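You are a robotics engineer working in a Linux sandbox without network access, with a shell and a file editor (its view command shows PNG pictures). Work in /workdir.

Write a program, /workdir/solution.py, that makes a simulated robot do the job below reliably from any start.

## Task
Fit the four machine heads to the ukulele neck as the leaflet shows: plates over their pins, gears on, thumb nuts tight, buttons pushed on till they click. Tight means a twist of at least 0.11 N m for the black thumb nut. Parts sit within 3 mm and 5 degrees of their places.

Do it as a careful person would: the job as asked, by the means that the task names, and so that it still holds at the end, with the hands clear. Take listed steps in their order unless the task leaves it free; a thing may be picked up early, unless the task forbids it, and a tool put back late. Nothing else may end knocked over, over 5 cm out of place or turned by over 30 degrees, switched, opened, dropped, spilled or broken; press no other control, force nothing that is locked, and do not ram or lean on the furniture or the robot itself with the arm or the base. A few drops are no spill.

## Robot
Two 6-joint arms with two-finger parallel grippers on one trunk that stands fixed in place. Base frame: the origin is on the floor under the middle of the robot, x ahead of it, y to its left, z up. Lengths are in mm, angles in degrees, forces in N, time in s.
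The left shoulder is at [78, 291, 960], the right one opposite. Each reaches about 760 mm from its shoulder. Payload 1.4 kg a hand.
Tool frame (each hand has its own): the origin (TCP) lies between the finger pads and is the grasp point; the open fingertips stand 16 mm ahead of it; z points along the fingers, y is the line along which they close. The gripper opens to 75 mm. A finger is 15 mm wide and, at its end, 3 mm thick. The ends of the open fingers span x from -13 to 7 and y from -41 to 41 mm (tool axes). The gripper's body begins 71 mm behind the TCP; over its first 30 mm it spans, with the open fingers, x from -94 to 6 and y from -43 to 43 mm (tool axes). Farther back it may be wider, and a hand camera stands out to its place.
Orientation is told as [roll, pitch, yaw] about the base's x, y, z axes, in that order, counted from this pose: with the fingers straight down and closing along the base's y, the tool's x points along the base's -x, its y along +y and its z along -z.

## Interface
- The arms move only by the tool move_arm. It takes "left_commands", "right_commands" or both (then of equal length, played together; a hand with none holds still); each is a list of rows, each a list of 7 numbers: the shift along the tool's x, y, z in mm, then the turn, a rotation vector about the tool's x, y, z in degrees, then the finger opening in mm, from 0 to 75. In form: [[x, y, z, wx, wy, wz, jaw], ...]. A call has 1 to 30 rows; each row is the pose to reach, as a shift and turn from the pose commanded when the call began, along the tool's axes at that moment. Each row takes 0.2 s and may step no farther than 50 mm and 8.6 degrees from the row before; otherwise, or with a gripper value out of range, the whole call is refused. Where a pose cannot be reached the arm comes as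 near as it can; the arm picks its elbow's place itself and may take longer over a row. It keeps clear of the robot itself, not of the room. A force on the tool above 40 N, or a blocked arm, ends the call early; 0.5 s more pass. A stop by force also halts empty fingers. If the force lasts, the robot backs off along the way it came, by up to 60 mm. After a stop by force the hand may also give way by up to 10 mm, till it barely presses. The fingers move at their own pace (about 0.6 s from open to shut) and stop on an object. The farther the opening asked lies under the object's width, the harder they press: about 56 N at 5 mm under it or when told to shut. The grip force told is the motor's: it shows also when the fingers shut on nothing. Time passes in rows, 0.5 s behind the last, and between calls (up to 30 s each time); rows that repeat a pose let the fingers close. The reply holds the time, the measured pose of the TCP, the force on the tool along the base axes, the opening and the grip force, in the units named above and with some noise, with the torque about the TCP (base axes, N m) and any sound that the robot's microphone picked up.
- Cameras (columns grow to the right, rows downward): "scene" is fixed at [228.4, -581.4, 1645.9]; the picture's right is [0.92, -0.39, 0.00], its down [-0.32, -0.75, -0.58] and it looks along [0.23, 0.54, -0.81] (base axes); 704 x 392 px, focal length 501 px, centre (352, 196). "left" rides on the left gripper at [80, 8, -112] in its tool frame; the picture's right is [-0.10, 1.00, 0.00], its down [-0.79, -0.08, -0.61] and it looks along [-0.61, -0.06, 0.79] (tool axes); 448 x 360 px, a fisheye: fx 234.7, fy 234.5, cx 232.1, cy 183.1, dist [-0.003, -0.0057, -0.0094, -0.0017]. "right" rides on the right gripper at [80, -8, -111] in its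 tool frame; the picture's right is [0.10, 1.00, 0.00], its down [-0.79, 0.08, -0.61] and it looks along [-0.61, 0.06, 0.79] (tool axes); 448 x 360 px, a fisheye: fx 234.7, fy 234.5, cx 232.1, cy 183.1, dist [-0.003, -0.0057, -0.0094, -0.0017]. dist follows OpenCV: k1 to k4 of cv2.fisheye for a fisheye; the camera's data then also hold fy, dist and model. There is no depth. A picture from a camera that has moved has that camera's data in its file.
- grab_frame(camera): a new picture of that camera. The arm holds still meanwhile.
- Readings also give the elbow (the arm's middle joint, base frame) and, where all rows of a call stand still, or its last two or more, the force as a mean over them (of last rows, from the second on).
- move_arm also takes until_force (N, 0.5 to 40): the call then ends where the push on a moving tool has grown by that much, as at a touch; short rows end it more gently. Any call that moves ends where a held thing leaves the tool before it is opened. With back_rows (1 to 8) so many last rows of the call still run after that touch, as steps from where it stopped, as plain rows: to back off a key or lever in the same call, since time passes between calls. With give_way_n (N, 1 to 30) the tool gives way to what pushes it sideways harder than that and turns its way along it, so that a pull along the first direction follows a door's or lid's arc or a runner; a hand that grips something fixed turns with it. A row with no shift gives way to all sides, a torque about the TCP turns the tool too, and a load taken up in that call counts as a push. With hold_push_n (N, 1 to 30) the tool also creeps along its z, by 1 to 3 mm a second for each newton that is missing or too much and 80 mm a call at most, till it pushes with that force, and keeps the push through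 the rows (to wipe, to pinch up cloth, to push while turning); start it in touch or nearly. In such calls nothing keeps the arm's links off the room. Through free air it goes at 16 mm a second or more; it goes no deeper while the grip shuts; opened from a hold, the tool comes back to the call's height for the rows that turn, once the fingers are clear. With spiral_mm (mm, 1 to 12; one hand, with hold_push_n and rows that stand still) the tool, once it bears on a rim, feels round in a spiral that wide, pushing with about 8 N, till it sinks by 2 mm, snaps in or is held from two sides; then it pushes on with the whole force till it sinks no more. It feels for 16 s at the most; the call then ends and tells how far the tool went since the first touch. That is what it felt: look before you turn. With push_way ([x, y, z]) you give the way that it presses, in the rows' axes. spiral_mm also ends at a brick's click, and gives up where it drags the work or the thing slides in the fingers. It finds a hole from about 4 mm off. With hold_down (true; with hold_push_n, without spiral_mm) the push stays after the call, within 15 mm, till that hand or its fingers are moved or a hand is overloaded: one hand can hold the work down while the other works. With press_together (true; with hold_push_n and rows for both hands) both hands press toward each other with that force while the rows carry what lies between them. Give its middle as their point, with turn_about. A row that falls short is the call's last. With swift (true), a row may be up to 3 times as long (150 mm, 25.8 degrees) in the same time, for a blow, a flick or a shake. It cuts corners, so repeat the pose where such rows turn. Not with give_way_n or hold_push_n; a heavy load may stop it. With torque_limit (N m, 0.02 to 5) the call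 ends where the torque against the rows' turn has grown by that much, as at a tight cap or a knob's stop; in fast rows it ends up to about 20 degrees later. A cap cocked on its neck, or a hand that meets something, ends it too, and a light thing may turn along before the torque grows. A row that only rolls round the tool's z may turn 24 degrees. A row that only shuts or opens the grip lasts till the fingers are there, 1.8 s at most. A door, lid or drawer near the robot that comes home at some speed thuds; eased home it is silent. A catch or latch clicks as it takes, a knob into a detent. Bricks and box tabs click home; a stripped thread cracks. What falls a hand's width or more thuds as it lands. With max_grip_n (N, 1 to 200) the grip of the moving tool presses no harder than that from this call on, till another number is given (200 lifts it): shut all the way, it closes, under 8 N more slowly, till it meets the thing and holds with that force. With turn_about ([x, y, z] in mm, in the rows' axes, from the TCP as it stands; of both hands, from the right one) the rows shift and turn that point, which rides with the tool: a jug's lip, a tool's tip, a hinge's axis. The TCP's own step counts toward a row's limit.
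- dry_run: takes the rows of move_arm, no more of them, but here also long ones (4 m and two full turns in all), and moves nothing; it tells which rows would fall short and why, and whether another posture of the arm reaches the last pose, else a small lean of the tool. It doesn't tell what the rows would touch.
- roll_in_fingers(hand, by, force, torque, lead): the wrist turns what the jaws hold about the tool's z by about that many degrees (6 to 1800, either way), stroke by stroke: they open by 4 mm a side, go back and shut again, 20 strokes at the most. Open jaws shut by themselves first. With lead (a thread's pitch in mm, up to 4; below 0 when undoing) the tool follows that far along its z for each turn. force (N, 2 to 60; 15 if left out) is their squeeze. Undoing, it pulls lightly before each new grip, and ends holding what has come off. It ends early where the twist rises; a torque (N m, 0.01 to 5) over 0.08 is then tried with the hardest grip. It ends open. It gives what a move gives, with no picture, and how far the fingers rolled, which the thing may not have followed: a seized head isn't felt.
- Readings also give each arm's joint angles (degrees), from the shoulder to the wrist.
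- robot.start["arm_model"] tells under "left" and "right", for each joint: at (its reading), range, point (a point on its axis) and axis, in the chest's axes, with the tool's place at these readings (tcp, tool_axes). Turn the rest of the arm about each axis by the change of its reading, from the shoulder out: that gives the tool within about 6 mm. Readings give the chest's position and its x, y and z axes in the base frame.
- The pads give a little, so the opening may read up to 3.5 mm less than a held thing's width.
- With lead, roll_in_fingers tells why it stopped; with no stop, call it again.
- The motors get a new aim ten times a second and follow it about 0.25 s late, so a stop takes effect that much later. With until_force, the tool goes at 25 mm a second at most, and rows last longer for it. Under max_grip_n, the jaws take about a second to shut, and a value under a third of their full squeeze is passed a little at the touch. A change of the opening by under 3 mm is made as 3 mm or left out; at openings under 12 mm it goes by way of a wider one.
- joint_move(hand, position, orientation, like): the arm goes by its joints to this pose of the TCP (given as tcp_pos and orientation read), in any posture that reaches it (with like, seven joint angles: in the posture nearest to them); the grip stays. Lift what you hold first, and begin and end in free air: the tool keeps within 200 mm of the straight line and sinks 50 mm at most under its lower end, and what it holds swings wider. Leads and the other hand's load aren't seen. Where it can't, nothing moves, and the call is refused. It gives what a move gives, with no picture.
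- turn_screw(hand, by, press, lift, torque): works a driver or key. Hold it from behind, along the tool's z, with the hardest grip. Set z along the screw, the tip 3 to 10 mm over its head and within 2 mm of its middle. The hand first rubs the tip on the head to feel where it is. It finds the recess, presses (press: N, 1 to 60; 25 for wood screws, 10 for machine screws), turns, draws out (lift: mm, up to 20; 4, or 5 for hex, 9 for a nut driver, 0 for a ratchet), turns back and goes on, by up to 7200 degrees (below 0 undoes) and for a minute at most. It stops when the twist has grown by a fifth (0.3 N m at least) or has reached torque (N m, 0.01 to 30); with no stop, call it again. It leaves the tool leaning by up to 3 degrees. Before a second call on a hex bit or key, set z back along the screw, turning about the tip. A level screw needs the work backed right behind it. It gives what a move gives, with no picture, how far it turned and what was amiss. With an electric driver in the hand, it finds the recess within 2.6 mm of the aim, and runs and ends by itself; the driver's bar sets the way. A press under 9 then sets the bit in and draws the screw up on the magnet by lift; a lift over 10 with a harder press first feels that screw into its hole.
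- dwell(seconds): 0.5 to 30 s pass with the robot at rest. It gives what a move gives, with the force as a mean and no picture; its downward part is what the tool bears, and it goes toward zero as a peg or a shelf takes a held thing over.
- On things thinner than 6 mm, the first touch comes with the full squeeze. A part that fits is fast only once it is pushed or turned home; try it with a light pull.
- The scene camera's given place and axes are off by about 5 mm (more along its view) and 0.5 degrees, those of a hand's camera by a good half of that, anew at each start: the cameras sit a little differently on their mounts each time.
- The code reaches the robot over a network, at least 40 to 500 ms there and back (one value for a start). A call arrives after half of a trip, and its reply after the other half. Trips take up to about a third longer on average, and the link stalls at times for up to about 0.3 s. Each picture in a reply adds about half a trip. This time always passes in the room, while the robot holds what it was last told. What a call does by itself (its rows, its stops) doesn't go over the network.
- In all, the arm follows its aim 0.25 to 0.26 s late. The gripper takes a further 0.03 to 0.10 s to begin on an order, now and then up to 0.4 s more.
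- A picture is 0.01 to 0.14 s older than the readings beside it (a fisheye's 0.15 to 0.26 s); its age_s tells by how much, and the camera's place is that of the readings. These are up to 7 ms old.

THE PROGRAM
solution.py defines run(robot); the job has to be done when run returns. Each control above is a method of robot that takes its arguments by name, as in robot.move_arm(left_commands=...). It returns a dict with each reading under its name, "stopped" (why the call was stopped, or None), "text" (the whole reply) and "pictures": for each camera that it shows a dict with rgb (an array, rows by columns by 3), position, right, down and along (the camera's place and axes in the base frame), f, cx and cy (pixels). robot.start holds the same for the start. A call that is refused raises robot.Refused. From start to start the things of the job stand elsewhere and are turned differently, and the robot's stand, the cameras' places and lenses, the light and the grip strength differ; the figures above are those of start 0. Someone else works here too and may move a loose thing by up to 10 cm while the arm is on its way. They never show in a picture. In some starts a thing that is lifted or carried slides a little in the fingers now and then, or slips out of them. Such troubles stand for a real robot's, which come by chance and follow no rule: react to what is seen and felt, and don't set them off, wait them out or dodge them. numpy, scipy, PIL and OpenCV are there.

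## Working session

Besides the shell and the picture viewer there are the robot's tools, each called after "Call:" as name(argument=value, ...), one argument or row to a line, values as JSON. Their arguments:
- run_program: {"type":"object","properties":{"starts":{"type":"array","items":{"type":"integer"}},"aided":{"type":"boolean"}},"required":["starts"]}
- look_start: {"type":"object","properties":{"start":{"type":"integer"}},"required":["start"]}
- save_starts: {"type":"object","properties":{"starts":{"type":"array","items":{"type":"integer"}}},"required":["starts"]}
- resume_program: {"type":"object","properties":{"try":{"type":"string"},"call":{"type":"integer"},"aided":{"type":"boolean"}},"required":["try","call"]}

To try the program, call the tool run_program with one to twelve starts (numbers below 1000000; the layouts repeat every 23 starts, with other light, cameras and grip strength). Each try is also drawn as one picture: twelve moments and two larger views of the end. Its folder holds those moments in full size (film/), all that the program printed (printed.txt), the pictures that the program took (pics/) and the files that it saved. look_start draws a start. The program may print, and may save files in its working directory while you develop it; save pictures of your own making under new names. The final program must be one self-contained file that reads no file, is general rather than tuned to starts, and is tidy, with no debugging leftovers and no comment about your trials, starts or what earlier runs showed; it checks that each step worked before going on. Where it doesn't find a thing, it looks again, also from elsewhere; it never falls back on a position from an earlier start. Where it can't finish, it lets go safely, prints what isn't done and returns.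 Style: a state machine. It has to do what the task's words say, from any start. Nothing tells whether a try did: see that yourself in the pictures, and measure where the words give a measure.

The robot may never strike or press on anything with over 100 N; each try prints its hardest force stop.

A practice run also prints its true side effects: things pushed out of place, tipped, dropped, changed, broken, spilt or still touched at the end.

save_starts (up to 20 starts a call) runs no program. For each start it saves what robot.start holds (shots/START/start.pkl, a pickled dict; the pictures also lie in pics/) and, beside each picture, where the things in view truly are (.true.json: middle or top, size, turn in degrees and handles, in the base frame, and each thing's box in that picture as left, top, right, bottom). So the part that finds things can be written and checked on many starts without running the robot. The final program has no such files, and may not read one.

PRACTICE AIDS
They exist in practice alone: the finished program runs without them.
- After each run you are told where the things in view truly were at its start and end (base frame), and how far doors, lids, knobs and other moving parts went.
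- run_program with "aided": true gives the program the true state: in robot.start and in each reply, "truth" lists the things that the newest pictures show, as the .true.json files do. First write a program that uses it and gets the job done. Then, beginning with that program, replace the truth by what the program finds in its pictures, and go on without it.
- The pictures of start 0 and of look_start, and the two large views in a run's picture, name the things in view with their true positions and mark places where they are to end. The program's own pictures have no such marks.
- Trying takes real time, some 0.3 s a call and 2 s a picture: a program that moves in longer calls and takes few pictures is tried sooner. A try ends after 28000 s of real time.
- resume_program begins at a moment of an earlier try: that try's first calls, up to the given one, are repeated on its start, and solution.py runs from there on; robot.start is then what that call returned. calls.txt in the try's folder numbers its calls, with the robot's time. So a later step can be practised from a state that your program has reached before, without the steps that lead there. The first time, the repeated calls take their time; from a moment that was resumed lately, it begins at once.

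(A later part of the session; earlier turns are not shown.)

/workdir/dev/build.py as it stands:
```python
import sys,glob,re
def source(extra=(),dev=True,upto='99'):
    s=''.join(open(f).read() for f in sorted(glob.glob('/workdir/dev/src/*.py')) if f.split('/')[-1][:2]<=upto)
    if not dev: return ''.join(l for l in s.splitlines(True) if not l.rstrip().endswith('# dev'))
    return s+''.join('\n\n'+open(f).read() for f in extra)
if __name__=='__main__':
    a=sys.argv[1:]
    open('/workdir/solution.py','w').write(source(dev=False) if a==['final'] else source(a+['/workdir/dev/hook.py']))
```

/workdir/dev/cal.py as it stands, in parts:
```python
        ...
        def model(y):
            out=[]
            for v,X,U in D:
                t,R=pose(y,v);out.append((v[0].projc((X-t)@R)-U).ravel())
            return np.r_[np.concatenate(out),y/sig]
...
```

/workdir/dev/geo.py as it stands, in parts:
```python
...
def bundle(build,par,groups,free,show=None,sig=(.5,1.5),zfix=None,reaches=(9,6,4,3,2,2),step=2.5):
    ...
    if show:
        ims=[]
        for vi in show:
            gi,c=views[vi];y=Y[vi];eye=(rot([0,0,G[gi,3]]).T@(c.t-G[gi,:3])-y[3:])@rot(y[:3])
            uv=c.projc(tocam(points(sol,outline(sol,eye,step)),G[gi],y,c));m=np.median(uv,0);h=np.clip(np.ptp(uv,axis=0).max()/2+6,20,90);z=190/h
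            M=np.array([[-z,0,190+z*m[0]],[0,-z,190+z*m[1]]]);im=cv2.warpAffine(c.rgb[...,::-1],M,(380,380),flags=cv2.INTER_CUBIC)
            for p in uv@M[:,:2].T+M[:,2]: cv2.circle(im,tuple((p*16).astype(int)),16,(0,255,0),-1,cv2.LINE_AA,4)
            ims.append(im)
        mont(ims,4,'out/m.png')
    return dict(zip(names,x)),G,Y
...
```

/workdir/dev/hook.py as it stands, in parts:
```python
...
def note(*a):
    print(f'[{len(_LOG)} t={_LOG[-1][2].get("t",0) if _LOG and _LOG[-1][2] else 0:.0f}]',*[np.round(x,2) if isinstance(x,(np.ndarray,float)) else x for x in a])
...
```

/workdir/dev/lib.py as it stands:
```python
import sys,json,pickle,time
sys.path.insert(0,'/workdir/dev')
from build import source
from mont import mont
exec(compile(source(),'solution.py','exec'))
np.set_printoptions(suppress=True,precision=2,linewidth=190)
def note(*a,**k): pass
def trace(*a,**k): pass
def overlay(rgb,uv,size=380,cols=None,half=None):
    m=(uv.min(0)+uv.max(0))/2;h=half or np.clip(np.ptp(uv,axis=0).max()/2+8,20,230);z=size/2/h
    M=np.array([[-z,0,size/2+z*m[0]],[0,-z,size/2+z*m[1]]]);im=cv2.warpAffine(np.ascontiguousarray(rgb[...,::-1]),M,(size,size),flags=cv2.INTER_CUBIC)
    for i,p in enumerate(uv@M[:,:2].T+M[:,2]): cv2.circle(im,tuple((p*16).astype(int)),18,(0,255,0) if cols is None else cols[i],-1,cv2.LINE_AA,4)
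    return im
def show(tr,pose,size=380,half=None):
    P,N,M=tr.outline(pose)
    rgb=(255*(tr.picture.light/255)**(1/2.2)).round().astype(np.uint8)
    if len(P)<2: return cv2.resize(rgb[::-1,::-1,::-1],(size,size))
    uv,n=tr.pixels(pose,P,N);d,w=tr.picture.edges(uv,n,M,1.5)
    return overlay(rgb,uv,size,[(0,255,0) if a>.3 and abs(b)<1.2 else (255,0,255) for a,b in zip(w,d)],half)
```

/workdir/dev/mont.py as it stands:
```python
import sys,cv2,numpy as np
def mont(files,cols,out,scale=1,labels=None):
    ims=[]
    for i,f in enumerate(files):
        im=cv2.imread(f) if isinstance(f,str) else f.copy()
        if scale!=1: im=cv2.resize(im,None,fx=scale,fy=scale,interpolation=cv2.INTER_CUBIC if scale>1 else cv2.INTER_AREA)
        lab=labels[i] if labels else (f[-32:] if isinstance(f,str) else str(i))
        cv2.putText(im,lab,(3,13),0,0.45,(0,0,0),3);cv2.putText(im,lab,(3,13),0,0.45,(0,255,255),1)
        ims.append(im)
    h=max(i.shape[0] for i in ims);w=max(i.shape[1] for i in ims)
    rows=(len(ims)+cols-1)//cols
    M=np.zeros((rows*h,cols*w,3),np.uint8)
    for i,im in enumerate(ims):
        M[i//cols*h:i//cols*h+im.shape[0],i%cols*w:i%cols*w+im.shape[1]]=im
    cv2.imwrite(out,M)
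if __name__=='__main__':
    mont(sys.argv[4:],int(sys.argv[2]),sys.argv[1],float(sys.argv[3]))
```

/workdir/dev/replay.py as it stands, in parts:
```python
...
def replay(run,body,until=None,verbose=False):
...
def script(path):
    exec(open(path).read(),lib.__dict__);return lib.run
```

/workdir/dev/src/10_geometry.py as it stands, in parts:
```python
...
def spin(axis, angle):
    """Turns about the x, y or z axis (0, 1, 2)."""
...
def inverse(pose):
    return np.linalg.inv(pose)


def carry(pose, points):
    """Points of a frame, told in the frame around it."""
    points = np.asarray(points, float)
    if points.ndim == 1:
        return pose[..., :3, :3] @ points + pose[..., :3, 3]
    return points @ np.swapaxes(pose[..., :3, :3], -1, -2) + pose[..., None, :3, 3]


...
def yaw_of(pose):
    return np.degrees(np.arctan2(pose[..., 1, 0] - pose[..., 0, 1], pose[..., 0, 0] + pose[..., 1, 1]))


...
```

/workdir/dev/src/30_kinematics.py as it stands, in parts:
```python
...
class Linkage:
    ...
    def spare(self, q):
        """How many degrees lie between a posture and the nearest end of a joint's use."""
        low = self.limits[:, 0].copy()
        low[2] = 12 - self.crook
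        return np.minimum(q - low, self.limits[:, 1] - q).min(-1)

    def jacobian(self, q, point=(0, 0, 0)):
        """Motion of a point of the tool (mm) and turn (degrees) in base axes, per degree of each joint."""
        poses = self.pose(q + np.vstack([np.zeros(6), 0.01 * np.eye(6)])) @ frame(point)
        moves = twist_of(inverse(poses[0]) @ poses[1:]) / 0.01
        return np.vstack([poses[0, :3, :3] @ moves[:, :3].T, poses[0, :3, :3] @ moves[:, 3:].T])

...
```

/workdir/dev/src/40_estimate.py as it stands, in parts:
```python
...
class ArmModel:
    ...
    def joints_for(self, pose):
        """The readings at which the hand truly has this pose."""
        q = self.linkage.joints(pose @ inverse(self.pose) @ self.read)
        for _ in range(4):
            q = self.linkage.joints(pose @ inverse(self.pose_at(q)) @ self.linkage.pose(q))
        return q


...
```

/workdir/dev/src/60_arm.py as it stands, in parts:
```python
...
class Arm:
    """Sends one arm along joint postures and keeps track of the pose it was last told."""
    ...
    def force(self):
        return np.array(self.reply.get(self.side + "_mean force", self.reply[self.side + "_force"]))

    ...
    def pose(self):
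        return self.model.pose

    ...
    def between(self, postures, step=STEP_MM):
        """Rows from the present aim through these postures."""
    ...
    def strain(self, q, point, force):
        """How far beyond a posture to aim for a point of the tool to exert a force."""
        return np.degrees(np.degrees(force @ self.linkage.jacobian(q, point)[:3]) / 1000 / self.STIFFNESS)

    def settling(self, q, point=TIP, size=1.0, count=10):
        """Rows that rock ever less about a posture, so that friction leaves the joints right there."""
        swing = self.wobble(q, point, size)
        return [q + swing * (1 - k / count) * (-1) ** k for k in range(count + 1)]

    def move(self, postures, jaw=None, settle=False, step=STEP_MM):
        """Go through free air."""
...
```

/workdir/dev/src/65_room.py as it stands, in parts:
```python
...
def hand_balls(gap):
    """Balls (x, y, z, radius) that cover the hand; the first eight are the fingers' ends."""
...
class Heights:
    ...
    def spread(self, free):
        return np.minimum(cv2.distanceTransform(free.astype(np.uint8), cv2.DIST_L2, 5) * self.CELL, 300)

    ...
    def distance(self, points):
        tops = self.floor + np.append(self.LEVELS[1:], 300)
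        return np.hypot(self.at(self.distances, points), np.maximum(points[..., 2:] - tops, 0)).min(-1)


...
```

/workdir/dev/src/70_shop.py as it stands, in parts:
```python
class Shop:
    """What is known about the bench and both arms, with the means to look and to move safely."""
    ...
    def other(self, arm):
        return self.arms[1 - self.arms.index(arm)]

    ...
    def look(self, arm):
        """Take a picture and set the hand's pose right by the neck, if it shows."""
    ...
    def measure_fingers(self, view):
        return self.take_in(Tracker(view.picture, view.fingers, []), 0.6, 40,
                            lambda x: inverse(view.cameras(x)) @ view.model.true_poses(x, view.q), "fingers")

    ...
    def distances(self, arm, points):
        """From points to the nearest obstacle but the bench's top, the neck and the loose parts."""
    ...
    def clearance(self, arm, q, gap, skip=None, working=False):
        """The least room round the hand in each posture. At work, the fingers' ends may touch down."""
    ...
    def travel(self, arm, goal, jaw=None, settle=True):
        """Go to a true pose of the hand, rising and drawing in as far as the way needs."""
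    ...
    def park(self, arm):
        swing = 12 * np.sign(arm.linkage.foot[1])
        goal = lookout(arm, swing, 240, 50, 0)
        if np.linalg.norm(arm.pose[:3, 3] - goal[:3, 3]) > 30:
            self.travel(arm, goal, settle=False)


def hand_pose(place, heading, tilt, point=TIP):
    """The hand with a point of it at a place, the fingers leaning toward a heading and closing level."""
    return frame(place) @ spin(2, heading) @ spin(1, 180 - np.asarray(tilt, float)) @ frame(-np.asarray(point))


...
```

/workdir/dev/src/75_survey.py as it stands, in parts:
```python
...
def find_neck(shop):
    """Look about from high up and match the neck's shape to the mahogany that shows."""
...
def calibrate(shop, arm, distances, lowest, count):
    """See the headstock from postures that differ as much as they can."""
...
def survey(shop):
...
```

```bash
cd /workdir && cat > dev/t4.py <<'E'
from replay import *
import lib,sys
ims=[]
for run in ('013_start16','013_start5'):
    r,T=replay(run,lambda r:survey(Shop(r)));shop=r.shop
    arm=min(shop.arms,key=lambda arm: np.linalg.norm(arm.linkage.foot - shop.neck.pose[:3, 3]))
    H=shop.heights
    room=H.spread(H.bare).ravel();rr=np.linalg.norm(H.cells-arm.linkage.foot[:2],axis=1)
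    c=H.cells[np.argmax(np.minimum(room,45)-.1*abs(rr-400)-.03*np.linalg.norm(H.cells-shop.neck.pose[:2,3],axis=1))]
    spot=np.r_[c,shop.bench.pose[2,3]];b=np.degrees(np.arctan2(*(c-arm.linkage.foot[:2])[::-1]))
    for tilt in (0,15):
        G=hand_pose(spot+(0,0,1),b,tilt);q=arm.model.joints_for(G)
        print(arm.side,spot,tilt,arm.linkage.spare(q),shop.clearance(arm,q,15,working=True))
        P=carry(G,hand_balls(15)[:,:3]);print(shop.distances(arm,P).round(),shop.heights.distance(P).round())
    im=np.zeros(H.CELLS+(3,),np.uint8);im[H.bare]=(90,140,90)
    for i,l in enumerate(H.layers): im[l>0]=cv2.applyColorMap(np.uint8([[30+i*27]]),cv2.COLORMAP_JET)[0,0]
    ims.append(cv2.resize(im[::-1,::-1],None,fx=1.5,fy=1.5,interpolation=cv2.INTER_NEAREST))
cv2.imwrite('out/m.png',np.hstack(ims))
E
python3 dev/t4.py
```

```text
right [ 399.   -111.    734.27] 0 43.29547784885003 -23.244087671423188
[ 48.  40.  57.  40.  51.  39.  55.  33.  59.  41.  66.  45.  72.  49.  77.  54.  79.  72.  85.  64.  97.  73.  78.  72. 106.  82. 118.  89.  92.  95. 133. 172. 123. 101.] [ 48.  40.  57.  40.  51.  39.  55.  33.  59.  41.  66.  45.  72.  49.  77.  54.  79.  72.  85.  64.  97.  73.  78.  72. 106.  82. 118.  89. 104.  95. 133. 174. 123. 101.]
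right [ 399.   -111.    734.27] 15 67.03562871538942 -19.078638302732656
[ 48.  40.  57.  40.  48.  37.  56.  37.  52.  40.  65.  46.  61.  49.  81.  54.  90.  71.  70.  57.  97.  73. 106.  96.  89.  76. 115.  90. 124. 106. 129. 163. 106.  89.] [ 48.  40.  57.  40.  48.  37.  56.  37.  52.  40.  65.  46.  61.  49.  81.  54.  90.  71.  70.  57.  97.  73. 106.  96.  89.  76. 115.  90. 132. 106. 129. 163. 106.  89.]
right [ 474.   -162.    732.36] 0 33.48583542122724 -17.17989638960819
[ 44.  43.  50.  50.  44.  45.  63.  63.  53.  55.  88.  85.  68.  66.  93.  91. 109.  81.  82.  80. 113.  98. 111.  91. 100.  96. 119. 111. 124. 104. 152. 185. 124.  97.] [ 44.  43.  50.  50.  44.  45.  63.  63.  53.  55.  88.  85.  68.  66.  93.  91. 109.  81.  82.  80. 113.  98. 116.  91. 100.  96. 119. 111. 141. 104. 152. 185. 124.  97.]
right [ 474.   -162.    732.36] 15 61.76129435849914 -9.046152560097198
[ 44.  43.  50.  50.  40.  43.  60.  59.  46.  47.  79.  79.  54.  56.  83.  81. 111.  97.  69.  66. 103.  99. 131. 107.  85.  80. 107. 106. 134. 124. 132. 166. 105.  80.] [ 44.  43.  50.  50.  40.  43.  60.  59.  46.  47.  79.  79.  54.  56.  83.  81. 111.  97.  69.  66. 103.  99. 131. 107.  85.  80. 107. 106. 134. 124. 132. 166. 105.  80.]
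```

View /workdir/out/m.png

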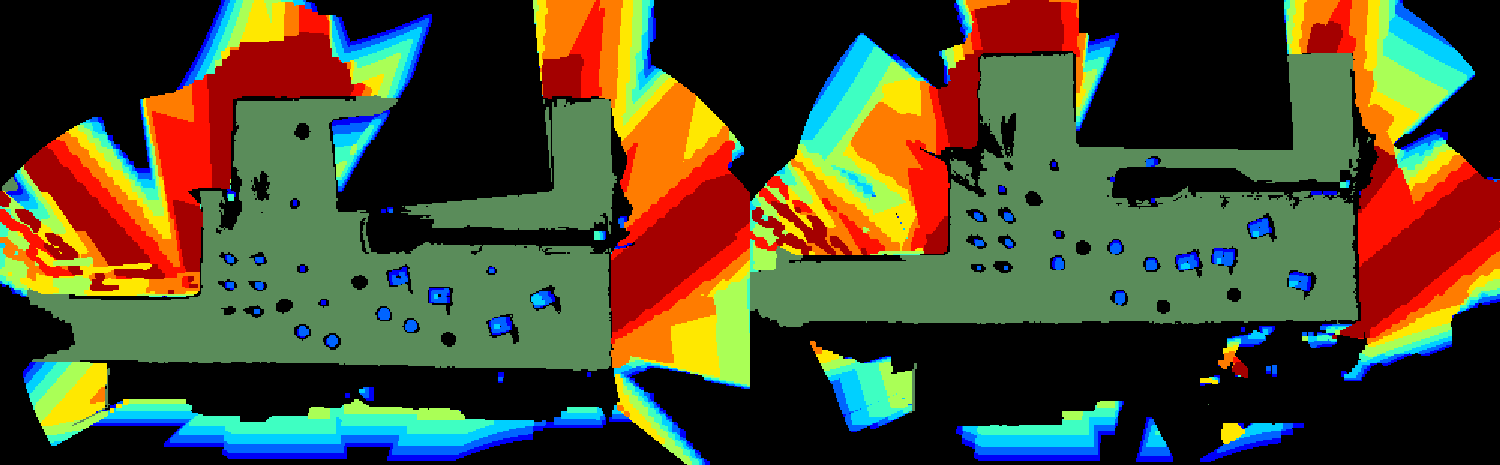

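```bash
cd /workdir && cat > dev/t4.py <<'E'
from replay import *
import lib,sys
D=[]
send=Arm.send
def spy(s,*a,**k):
    e=send(s,*a,**k)
    if not e:
        q=s.model.q;J=s.linkage.jacobian(q);F=np.array(s.reply[s.side+'_force']);M=np.array(s.reply[s.side+'_wrist_torque'])
        tau=np.degrees(F@J[:3])/1000+M@J[3:]
        D.append((s.aimed_joints-q,tau,F))
    return e
Arm.send=spy
for run in ('013_start16','013_start5'):
    r,T=replay(run,script('dev/x_survey.py'))
for e,t,F in D:
    if np.abs(e).max()>.3: print(e,t,F,(-t/np.radians(e)).round())
E
python3 dev/t4.py
```

```text
[-0.25 -0.13 -0.1  -0.01 -0.39 -0.13] [ 0.11  0.13  0.06 -0.07 -0.1   0.01] [ 0.1  0.5 -0.5] [  24.   56.   38. -317.  -14.    6.]
[ 0.07  0.44 -0.59  0.45 -0.2  -0.43] [-0.15 -0.07  0.26  0.32  0.06 -0.  ] [-1.1 -0.8  0.1] [119.   9.  25. -40.  17.  -1.]
[-0.23 -0.18  0.13 -0.15 -0.14 -0.38] [-0.03 -0.02 -0.01  0.07  0.04 -0.06] [-0.2 -0.2  0.3] [-7. -5.  5. 27. 18. -9.]
[ 0.04 -0.18  0.5  -0.32  0.08  0.07] [-0.08 -0.11 -0.01  0.07  0.04 -0.03] [-0.3  0.   0.3] [114. -35.   1.  13. -32.  25.]
[-0.04 -0.16  0.48 -0.28 -0.06  0.02] [-0.11 -0.2  -0.23 -0.15 -0.01 -0.  ] [ 0.3 -0.7  0.3] [-150.  -71.   28.  -31.  -12.    8.]
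[-0.04 -0.29  0.48 -0.41 -0.13 -0.14] [ 0.5   0.07 -0.   -0.06 -0.16  0.03] [ 1.   0.4 -0.2] [749.  13.   0.  -8. -71.  13.]
[-0.   -0.17 -0.46  0.44 -0.08  0.09] [-0.19  0.03  0.1   0.03  0.09 -0.05] [-0.1 -0.9 -0.3] [-14308.     10.     13.     -4.     66.     30.]
[-0.07 -0.24  0.39 -0.14  0.07  0.12] [ 0.   -0.03 -0.04 -0.01 -0.03  0.01] [0.1 0.1 0.1] [ 1. -8.  6. -6. 22. -7.]
[-0.03  0.49  0.05 -0.25 -0.02  0.04] [ 0.21 -1.06 -0.86 -0.28 -0.04  0.03] [0.5 0.9 2.1] [358. 124. 913. -64. -94. -48.]
[ 0.    0.86  0.11 -0.54 -0.01  0.29] [ 0.22 -1.43 -0.86 -0.09 -0.01  0.02] [-0.2  0.5  3.3] [-3417.    95.   437.    -9.   -74.    -3.]
[ 0.02 -0.21 -0.32  0.31  0.06  0.4 ] [-0.17  0.29  0.14 -0.04  0.05 -0.02] [ 0.3 -0.3 -0.8] [490.  81.  25.   8. -57.   3.]
[ 0.19  0.5  -0.59  0.49 -0.3  -0.21] [-0.21  0.01 -0.16 -0.15  0.2  -0.06] [ 0.8 -0.8  0.1] [ 62.  -1. -15.  17.  38. -17.]
[ 0.   -0.11  0.5  -0.31  0.01 -0.07] [-0.18  0.36  0.53  0.48  0.04 -0.07] [-1.9  0.8 -0.3] [2878.  188.  -60.   88. -385.  -54.]
[ 0.31 -0.05  0.16 -0.34  0.22  0.44] [-0.09 -0.17 -0.28 -0.09  0.07 -0.03] [ 0.5 -0.3  0.8] [  17. -190.  100.  -15.  -18.    4.]
[-0.02 -0.28  0.34 -0.21 -0.19 -0.04] [-0.16 -0.11 -0.09 -0.03  0.06  0.  ] [ 0.2 -0.2  0.2] [-373.  -23.   14.   -9.   19.    3.]
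[-0.07  0.12 -0.33  0.36 -0.05 -0.14] [-0.27 -0.24 -0.17 -0.05  0.08 -0.05] [ 0.6 -0.2  0.5] [-211.  115.  -29.    8.   94.  -21.]
[-0.08  0.03  0.37 -0.23  0.03  0.12] [ 0.29  0.39  0.34  0.19 -0.09 -0.  ] [-0.9  0.1 -0.6] [ 220. -687.  -52.   48.  215.    1.]
[-0.04 -0.11  1.06 -0.72  0.21  0.08] [ 0.05 -0.35 -0.18 -0.01 -0.04  0.03] [-0.1  0.1  0.7] [  83. -191.   10.   -1.   11.  -21.]
[-0.06  0.46  0.6  -0.61  0.26  0.19] [ 0.39 -0.88 -0.54 -0.13 -0.13  0.06] [-0.1  0.8  1.6] [353. 111.  51. -12.  29. -18.]
[-0.03 -0.42 -0.76  0.41  0.22  0.3 ] [ 0.16  0.28 -0.02 -0.23 -0.05  0.02] [ 0.7  0.7 -0.8] [340.  38.  -2.  32.  13.  -4.]
[ 0.01  0.41  0.23 -0.29  0.06  0.03] [-0.32 -0.22 -0.15 -0.05  0.14  0.01] [ 0.3 -0.4  0.4] [1797.   31.   38.  -11. -133.  -19.]
[-0.09  0.75  0.19 -0.41 -0.23  0.1 ] [-0.2  -0.95 -0.3   0.09  0.12 -0.04] [-0.9 -0.9  2.2] [-132.   73.   90.   13.   30.   25.]
[-0.07 -0.43 -0.39  0.34 -0.21  0.11] [ 0.12  0.19  0.   -0.08 -0.04  0.01] [ 0.3  0.4 -0.5] [102.  24.   1.  13. -12.  -4.]
```

```bash
cd /workdir && sed -i "s/print('\\\\n'\*30/print('\\\\n'*70/" dev/hook.py && grep -n "70" dev/hook.py && cat > dev/x_push.py <<'E'
def run(robot):
    shop=Shop(robot); find_neck(shop)
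    arm=min(shop.arms,key=lambda arm: np.linalg.norm(arm.linkage.foot - shop.neck.pose[:3, 3]))
    shop.park(shop.other(arm));calibrate(shop,arm,(260,320,400),190,3);calibrate(shop,arm,(180,220),95,2)
    def low(): return carry(inverse(shop.neck.pose)@arm.pose,[(6.7,0,16.3),(-4,0,16.3)])[:,2].min()
    az=yaw_of(shop.neck.pose);tilt=20;C=np.array([6.7,0,16.3])
    G=lambda dz:hand_pose(shop.neck.pose[:3,3]+(0,0,dz),az,tilt,C)
    shop.travel(arm,G(35),15);shop.look(arm);shop.measure_fingers(shop.look(arm))
    for dz in (4,1,-2):
        q=arm.model.joints_for(G(dz));arm.send(arm.between([q],8)+arm.settling(q,size=.7,count=6));note('low',dz,low())
    q0=arm.model.q
    for F in ((0,0,-3),(0,0,-6),(0,0,-12),(3,0,-12),(6,0,-12),(-3,0,-12),(-6,0,-12),(0,3,-12),(0,-3,-12),(0,0,-20),(8,0,-20),(-8,0,-20),(0,6,-20),(0,0,-20),(0,0,-4)):
        F=carry(spin(2,az),F);q=q0+arm.strain(q0,C,F)
        e=arm.send(arm.between([q],8)+arm.settling(q,C,size=.9,count=6)+[q]*3)
        J=arm.linkage.jacobian(arm.model.q);tau=np.degrees(arm.force@J[:3])/1000+np.array(arm.reply[arm.side+'_wrist_torque'])@J[3:]
        note('PUSH',F,arm.force,'dq',arm.model.q-q0,'lag',q-arm.model.q,'tau',tau,'low',low(),e)
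        if e:break
        if F[2]==-20: shop.look(arm)
    arm.move([arm.model.joints_for(G(35))],15)
E
python3 dev/build.py dev/x_push.py
```

```text
29:        print('\n'*70+f'cpu {_time.process_time()-t0:.0f}')
```

Call:
run_program(
  starts=[16],
)

```text
start 16: the program ran to its end; ended at 138 s after 47 calls; force stops 0; side effects: none; picture: runs/014_start16/film.png
truly, at the start (base frame, mm): machine head middle [363.0, -50.0, 746.0], turned -76.0 degrees; brass gear middle [251.0, -148.0, 744.0], turned -23.0 degrees; machine head middle [326.0, -129.0, 746.0], turned -92.0 degrees; brass gear middle [362.0, 30.0, 744.0], turned 28.0 degrees; machine head middle [269.0, -256.0, 746.0], turned -70.0 degrees; machine head middle [323.0, -339.0, 746.0], turned -66.0 degrees; brass gear middle [314.0, 179.0, 744.0], turned -84.0 degrees; black thumb nut middle [520.0, 162.0, 745.0], turned -112.0 degrees; tuning button middle [264.0, 141.0, 744.0], turned -50.0 degrees; black thumb nut middle [387.0, 144.0, 745.0], turned -149.0 degrees; tuning button middle [246.0, 82.0, 744.0], turned -130.0 degrees; black thumb nut middle [387.0, -232.0, 745.0], turned -15.0 degrees; tuning button middle [299.0, -19.0, 744.0], turned -92.0 degrees; black thumb nut middle [320.0, 100.0, 745.0], turned 127.0 degrees; tuning button middle [277.0, -73.0, 744.0], turned -84.0 degrees; lamp jewel middle [302.0, 230.0, 751.0], turned -90.0 degrees
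truly, at the end (base frame, mm): machine head middle [363.0, -50.0, 746.0], turned -76.0 degrees; brass gear middle [251.0, -148.0, 744.0], turned -23.0 degrees; machine head middle [326.0, -129.0, 746.0], turned -92.0 degrees; brass gear middle [362.0, 30.0, 744.0], turned 28.0 degrees; machine head middle [269.0, -256.0, 746.0], turned -70.0 degrees; brass gear middle [671.0, 148.0, 744.0], turned -24.0 degrees; machine head middle [323.0, -339.0, 746.0], turned -66.0 degrees; brass gear middle [314.0, 179.0, 744.0], turned -84.0 degrees; black thumb nut middle [520.0, 162.0, 745.0], turned -112.0 degrees; tuning button middle [264.0, 141.0, 744.0], turned -50.0 degrees; black thumb nut middle [387.0, 144.0, 745.0], turned -149.0 degrees; tuning button middle [246.0, 82.0, 744.0], turned -130.0 degrees; black thumb nut middle [387.0, -232.0, 745.0], turned -15.0 degrees; tuning button middle [299.0, -19.0, 744.0], turned -92.0 degrees; black thumb nut middle [320.0, 100.0, 745.0], turned 127.0 degrees; tuning button middle [277.0, -73.0, 744.0], turned -84.0 degrees
  1.   -0.33 -0.  ] low -0.12 None
[32 t=94] PUSH [ -3.    -0.02 -12.  ] [ 2.33  0.4  11.3 ] dq [ 0.29  0.16  0.16  0.31 -0.33  0.02] lag [ 0.26  3.98  2.73  5.52 -2.16  0.04] tau [-0.44 -5.33 -3.65 -0.83  0.37 -0.04] low -0.78 None
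[33 t=97] PUSH [ -6.    -0.04 -12.  ] [ 5.75  0.41 11.23] dq [ 0.31  0.23  0.04  0.56 -0.56 -0.21] lag [ 0.8   4.21  3.49  8.95 -3.69  0.27] tau [-1.34 -5.75 -4.61 -1.52  0.72 -0.04] low -0.97 None
[34 t=101] PUSH [ -0.02   3.   -12.  ] [-0.52 -2.82 11.  ] dq [ 0.27  0.18  0.02 -0.13 -0.45  0.17] lag [ 0.57  3.45  1.8  -0.25 -2.9   0.76] tau [-0.92 -4.53 -2.11  0.22  0.52 -0.2 ] low -0.07 None
[35 t=105] PUSH [  0.02  -3.   -12.  ] [ 0.54  2.59 11.07] dq [-0.05  0.14  0.18  0.24  0.3  -0.03] lag [-0.79  3.91  2.52  4.48  1.61 -0.79] tau [ 0.9  -5.27 -3.6  -0.84 -0.23  0.08] low -0.6 None
[36 t=109] PUSH [  0.   0. -20.] [-0.22 -0.16 18.55] dq [ 0.09  0.28  0.17  0.05 -0.16 -0.1 ] lag [-0.09  6.12  3.6   3.57 -1.04  0.19] tau [ 0.03 -8.19 -4.71 -0.46  0.23 -0.07] low -1.57 None
[37 t=109]   see neck ok sup 0.84 n 194 sur 4.5 [-3.23 -0.73 -2.8  -0.27  0.66 -0.08]
[38 t=114] PUSH [  8.     0.06 -20.  ] [-6.8   0.26 19.69] dq [-0.1   0.29  0.1  -0.39  0.36 -0.  ] lag [-1.37  5.31  1.98 -5.77  3.14  0.08] tau [ 1.86 -7.84 -3.19  0.81 -0.52 -0.01] low 1.73 None
[39 t=114]   see neck ok sup 0.84 n 194 sur 6.3 [ 3.19 -1.28  0.65 -0.01 -0.36 -0.42]
[40 t=121] PUSH [ -8.    -0.06 -20.  ] [ 7.26 -0.03 18.65] dq [ 0.33  0.39  0.39  0.79 -0.74 -0.26] lag [ 1.15  6.81  5.08 12.61 -5.18  0.35] tau [-1.83 -9.2  -6.86 -1.96  1.   -0.12] low -1.71 None
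[41 t=121]   see neck NO sup 0.19 n 179 sur 0.4 [ 0.19 -0.06  0.1  -0.01 -0.01  0.  ]
[42 t=126] PUSH [ -0.04   6.   -20.  ] [ 0.39 -4.59 19.74] dq [ 0.35  0.12  0.39 -0.55 -0.62  0.13] lag [ 1.32  5.87  2.5  -0.93 -5.84  1.7 ] tau [-1.86 -8.31 -4.23  0.08  1.05 -0.31] low 0.93 None
[43 t=126]   see neck ok sup 0.82 n 194 sur 6.0 [-2.83  4.21 -0.19  0.4   0.24  0.29]
[44 t=131] PUSH [  0.   0. -20.] [-0.08 -0.04 18.85] dq [ 0.06  0.45 -0.11  0.31 -0.11 -0.01] lag [-0.06  5.95  3.88  3.31 -1.09  0.09] tau [-0.01 -8.4  -4.89 -0.55  0.18  0.01] low 0.25 None
[45 t=131]   see neck ok sup 0.84 n 194 sur 3.7 [-0.45 -1.91 -1.04 -0.33  0.2  -0.  ]
[46 t=136] PUSH [ 0.  0. -4.] [0.82 0.58 4.43] dq [ 0.   -0.04  0.27 -0.37 -0.03 -0.03] lag [-0.    1.32  0.49  1.09 -0.21  0.04] tau [-0.02 -2.13 -1.5  -0.38  0.07  0.04] low 3.29 None






































































cpu 1
```

```bash
cd /workdir && grep -v '^$' $(ls -d runs/* | tail -1)/printed.txt | tail -32
```

```text
[11 t=30]   see neck ok sup 0.93 n 178 sur 0.7 [ 8.28  2.98  8.52 -0.89 -0.28  0.92]
[13 t=35]   see neck ok sup 0.97 n 137 sur 0.8 [ 0.68 -0.49 -1.46 -0.21 -0.1  -0.33]
[15 t=41]   see neck ok sup 0.92 n 174 sur 1.9 [ 2.36  1.05 -1.65  0.39 -0.82  0.29]
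[17 t=47]   see neck ok sup 0.82 n 215 sur 1.3 [ 1.34  1.7   0.48  0.07  0.17 -0.01]
[20 t=56]   see neck ok sup 0.98 n 199 sur 2.1 [-2.01  2.73  1.15  0.58  0.85 -0.08]
[22 t=63]   see neck ok sup 0.91 n 209 sur 1.7 [ 0.56 -0.67  1.05 -0.13  0.22 -0.14]
[23 t=63]   see neck ok sup 0.92 n 211 sur 0.8 [-0.02  0.02  0.08 -0.05  0.1  -0.05]
[23 t=63]   see fingers ok sup 1.00 n 92 sur 0.9 [ 0.02 -0.02  0.09 -0.1  -0.12 -0.13]
[24 t=67] low 4 5.36
[25 t=70] low 1 1.38
[26 t=72] low -2 1.37
[27 t=75] PUSH [ 0.  0. -3.] [-0.34 -0.11  3.61] dq [ 0.01  0.07 -0.07 -0.05 -0.08 -0.  ] lag [-0.01  0.89  0.63  0.6  -0.1   0.02] tau [ 0.07 -1.56 -0.83 -0.03  0.04 -0.04] low 1.18 None
[28 t=78] PUSH [ 0.  0. -6.] [-0.52 -0.19  5.43] dq [ 0.09  0.18 -0.11  0.02 -0.06  0.  ] lag [-0.09  1.74  1.24  1.07 -0.3   0.02] tau [ 0.07 -2.36 -1.25 -0.05  0.07 -0.03] low 0.48 None
[29 t=82] PUSH [  0.   0. -12.] [ 0.48  0.64 11.82] dq [ 0.05  0.18  0.1  -0.11 -0.12 -0.02] lag [-0.05  3.66  2.17  2.28 -0.6   0.07] tau [ 0.13 -5.32 -3.29 -0.48  0.1  -0.01] low -0.41 None
[30 t=85] PUSH [  3.     0.02 -12.  ] [-2.66 -0.3  11.09] dq [-0.03  0.25 -0.11 -0.04  0.16 -0.  ] lag [-0.53  3.29  1.74 -1.46  0.88  0.05] tau [ 0.61 -4.53 -2.04  0.29 -0.12 -0.06] low -0.03 None
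[31 t=89] PUSH [  6.     0.04 -12.  ] [-6.02 -0.5  11.41] dq [-0.06 -0.01  0.46 -0.77  0.42  0.17] lag [-1.05  3.26  0.53 -4.39  2.38 -0.12] tau [ 1.31 -4.19 -1.11  1.   -0.33 -0.  ] low -0.12 None
[32 t=94] PUSH [ -3.    -0.02 -12.  ] [ 2.33  0.4  11.3 ] dq [ 0.29  0.16  0.16  0.31 -0.33  0.02] lag [ 0.26  3.98  2.73  5.52 -2.16  0.04] tau [-0.44 -5.33 -3.65 -0.83  0.37 -0.04] low -0.78 None
[33 t=97] PUSH [ -6.    -0.04 -12.  ] [ 5.75  0.41 11.23] dq [ 0.31  0.23  0.04  0.56 -0.56 -0.21] lag [ 0.8   4.21  3.49  8.95 -3.69  0.27] tau [-1.34 -5.75 -4.61 -1.52  0.72 -0.04] low -0.97 None
[34 t=101] PUSH [ -0.02   3.   -12.  ] [-0.52 -2.82 11.  ] dq [ 0.27  0.18  0.02 -0.13 -0.45  0.17] lag [ 0.57  3.45  1.8  -0.25 -2.9   0.76] tau [-0.92 -4.53 -2.11  0.22  0.52 -0.2 ] low -0.07 None
[35 t=105] PUSH [  0.02  -3.   -12.  ] [ 0.54  2.59 11.07] dq [-0.05  0.14  0.18  0.24  0.3  -0.03] lag [-0.79  3.91  2.52  4.48  1.61 -0.79] tau [ 0.9  -5.27 -3.6  -0.84 -0.23  0.08] low -0.6 None
[36 t=109] PUSH [  0.   0. -20.] [-0.22 -0.16 18.55] dq [ 0.09  0.28  0.17  0.05 -0.16 -0.1 ] lag [-0.09  6.12  3.6   3.57 -1.04  0.19] tau [ 0.03 -8.19 -4.71 -0.46  0.23 -0.07] low -1.57 None
[37 t=109]   see neck ok sup 0.84 n 194 sur 4.5 [-3.23 -0.73 -2.8  -0.27  0.66 -0.08]
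[38 t=114] PUSH [  8.     0.06 -20.  ] [-6.8   0.26 19.69] dq [-0.1   0.29  0.1  -0.39  0.36 -0.  ] lag [-1.37  5.31  1.98 -5.77  3.14  0.08] tau [ 1.86 -7.84 -3.19  0.81 -0.52 -0.01] low 1.73 None
[39 t=114]   see neck ok sup 0.84 n 194 sur 6.3 [ 3.19 -1.28  0.65 -0.01 -0.36 -0.42]
[40 t=121] PUSH [ -8.    -0.06 -20.  ] [ 7.26 -0.03 18.65] dq [ 0.33  0.39  0.39  0.79 -0.74 -0.26] lag [ 1.15  6.81  5.08 12.61 -5.18  0.35] tau [-1.83 -9.2  -6.86 -1.96  1.   -0.12] low -1.71 None
[41 t=121]   see neck NO sup 0.19 n 179 sur 0.4 [ 0.19 -0.06  0.1  -0.01 -0.01  0.  ]
[42 t=126] PUSH [ -0.04   6.   -20.  ] [ 0.39 -4.59 19.74] dq [ 0.35  0.12  0.39 -0.55 -0.62  0.13] lag [ 1.32  5.87  2.5  -0.93 -5.84  1.7 ] tau [-1.86 -8.31 -4.23  0.08  1.05 -0.31] low 0.93 None
[43 t=126]   see neck ok sup 0.82 n 194 sur 6.0 [-2.83  4.21 -0.19  0.4   0.24  0.29]
[44 t=131] PUSH [  0.   0. -20.] [-0.08 -0.04 18.85] dq [ 0.06  0.45 -0.11  0.31 -0.11 -0.01] lag [-0.06  5.95  3.88  3.31 -1.09  0.09] tau [-0.01 -8.4  -4.89 -0.55  0.18  0.01] low 0.25 None
[45 t=131]   see neck ok sup 0.84 n 194 sur 3.7 [-0.45 -1.91 -1.04 -0.33  0.2  -0.  ]
[46 t=136] PUSH [ 0.  0. -4.] [0.82 0.58 4.43] dq [ 0.   -0.04  0.27 -0.37 -0.03 -0.03] lag [-0.    1.32  0.49  1.09 -0.21  0.04] tau [-0.02 -2.13 -1.5  -0.38  0.07  0.04] low 3.29 None
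cpu 1
```

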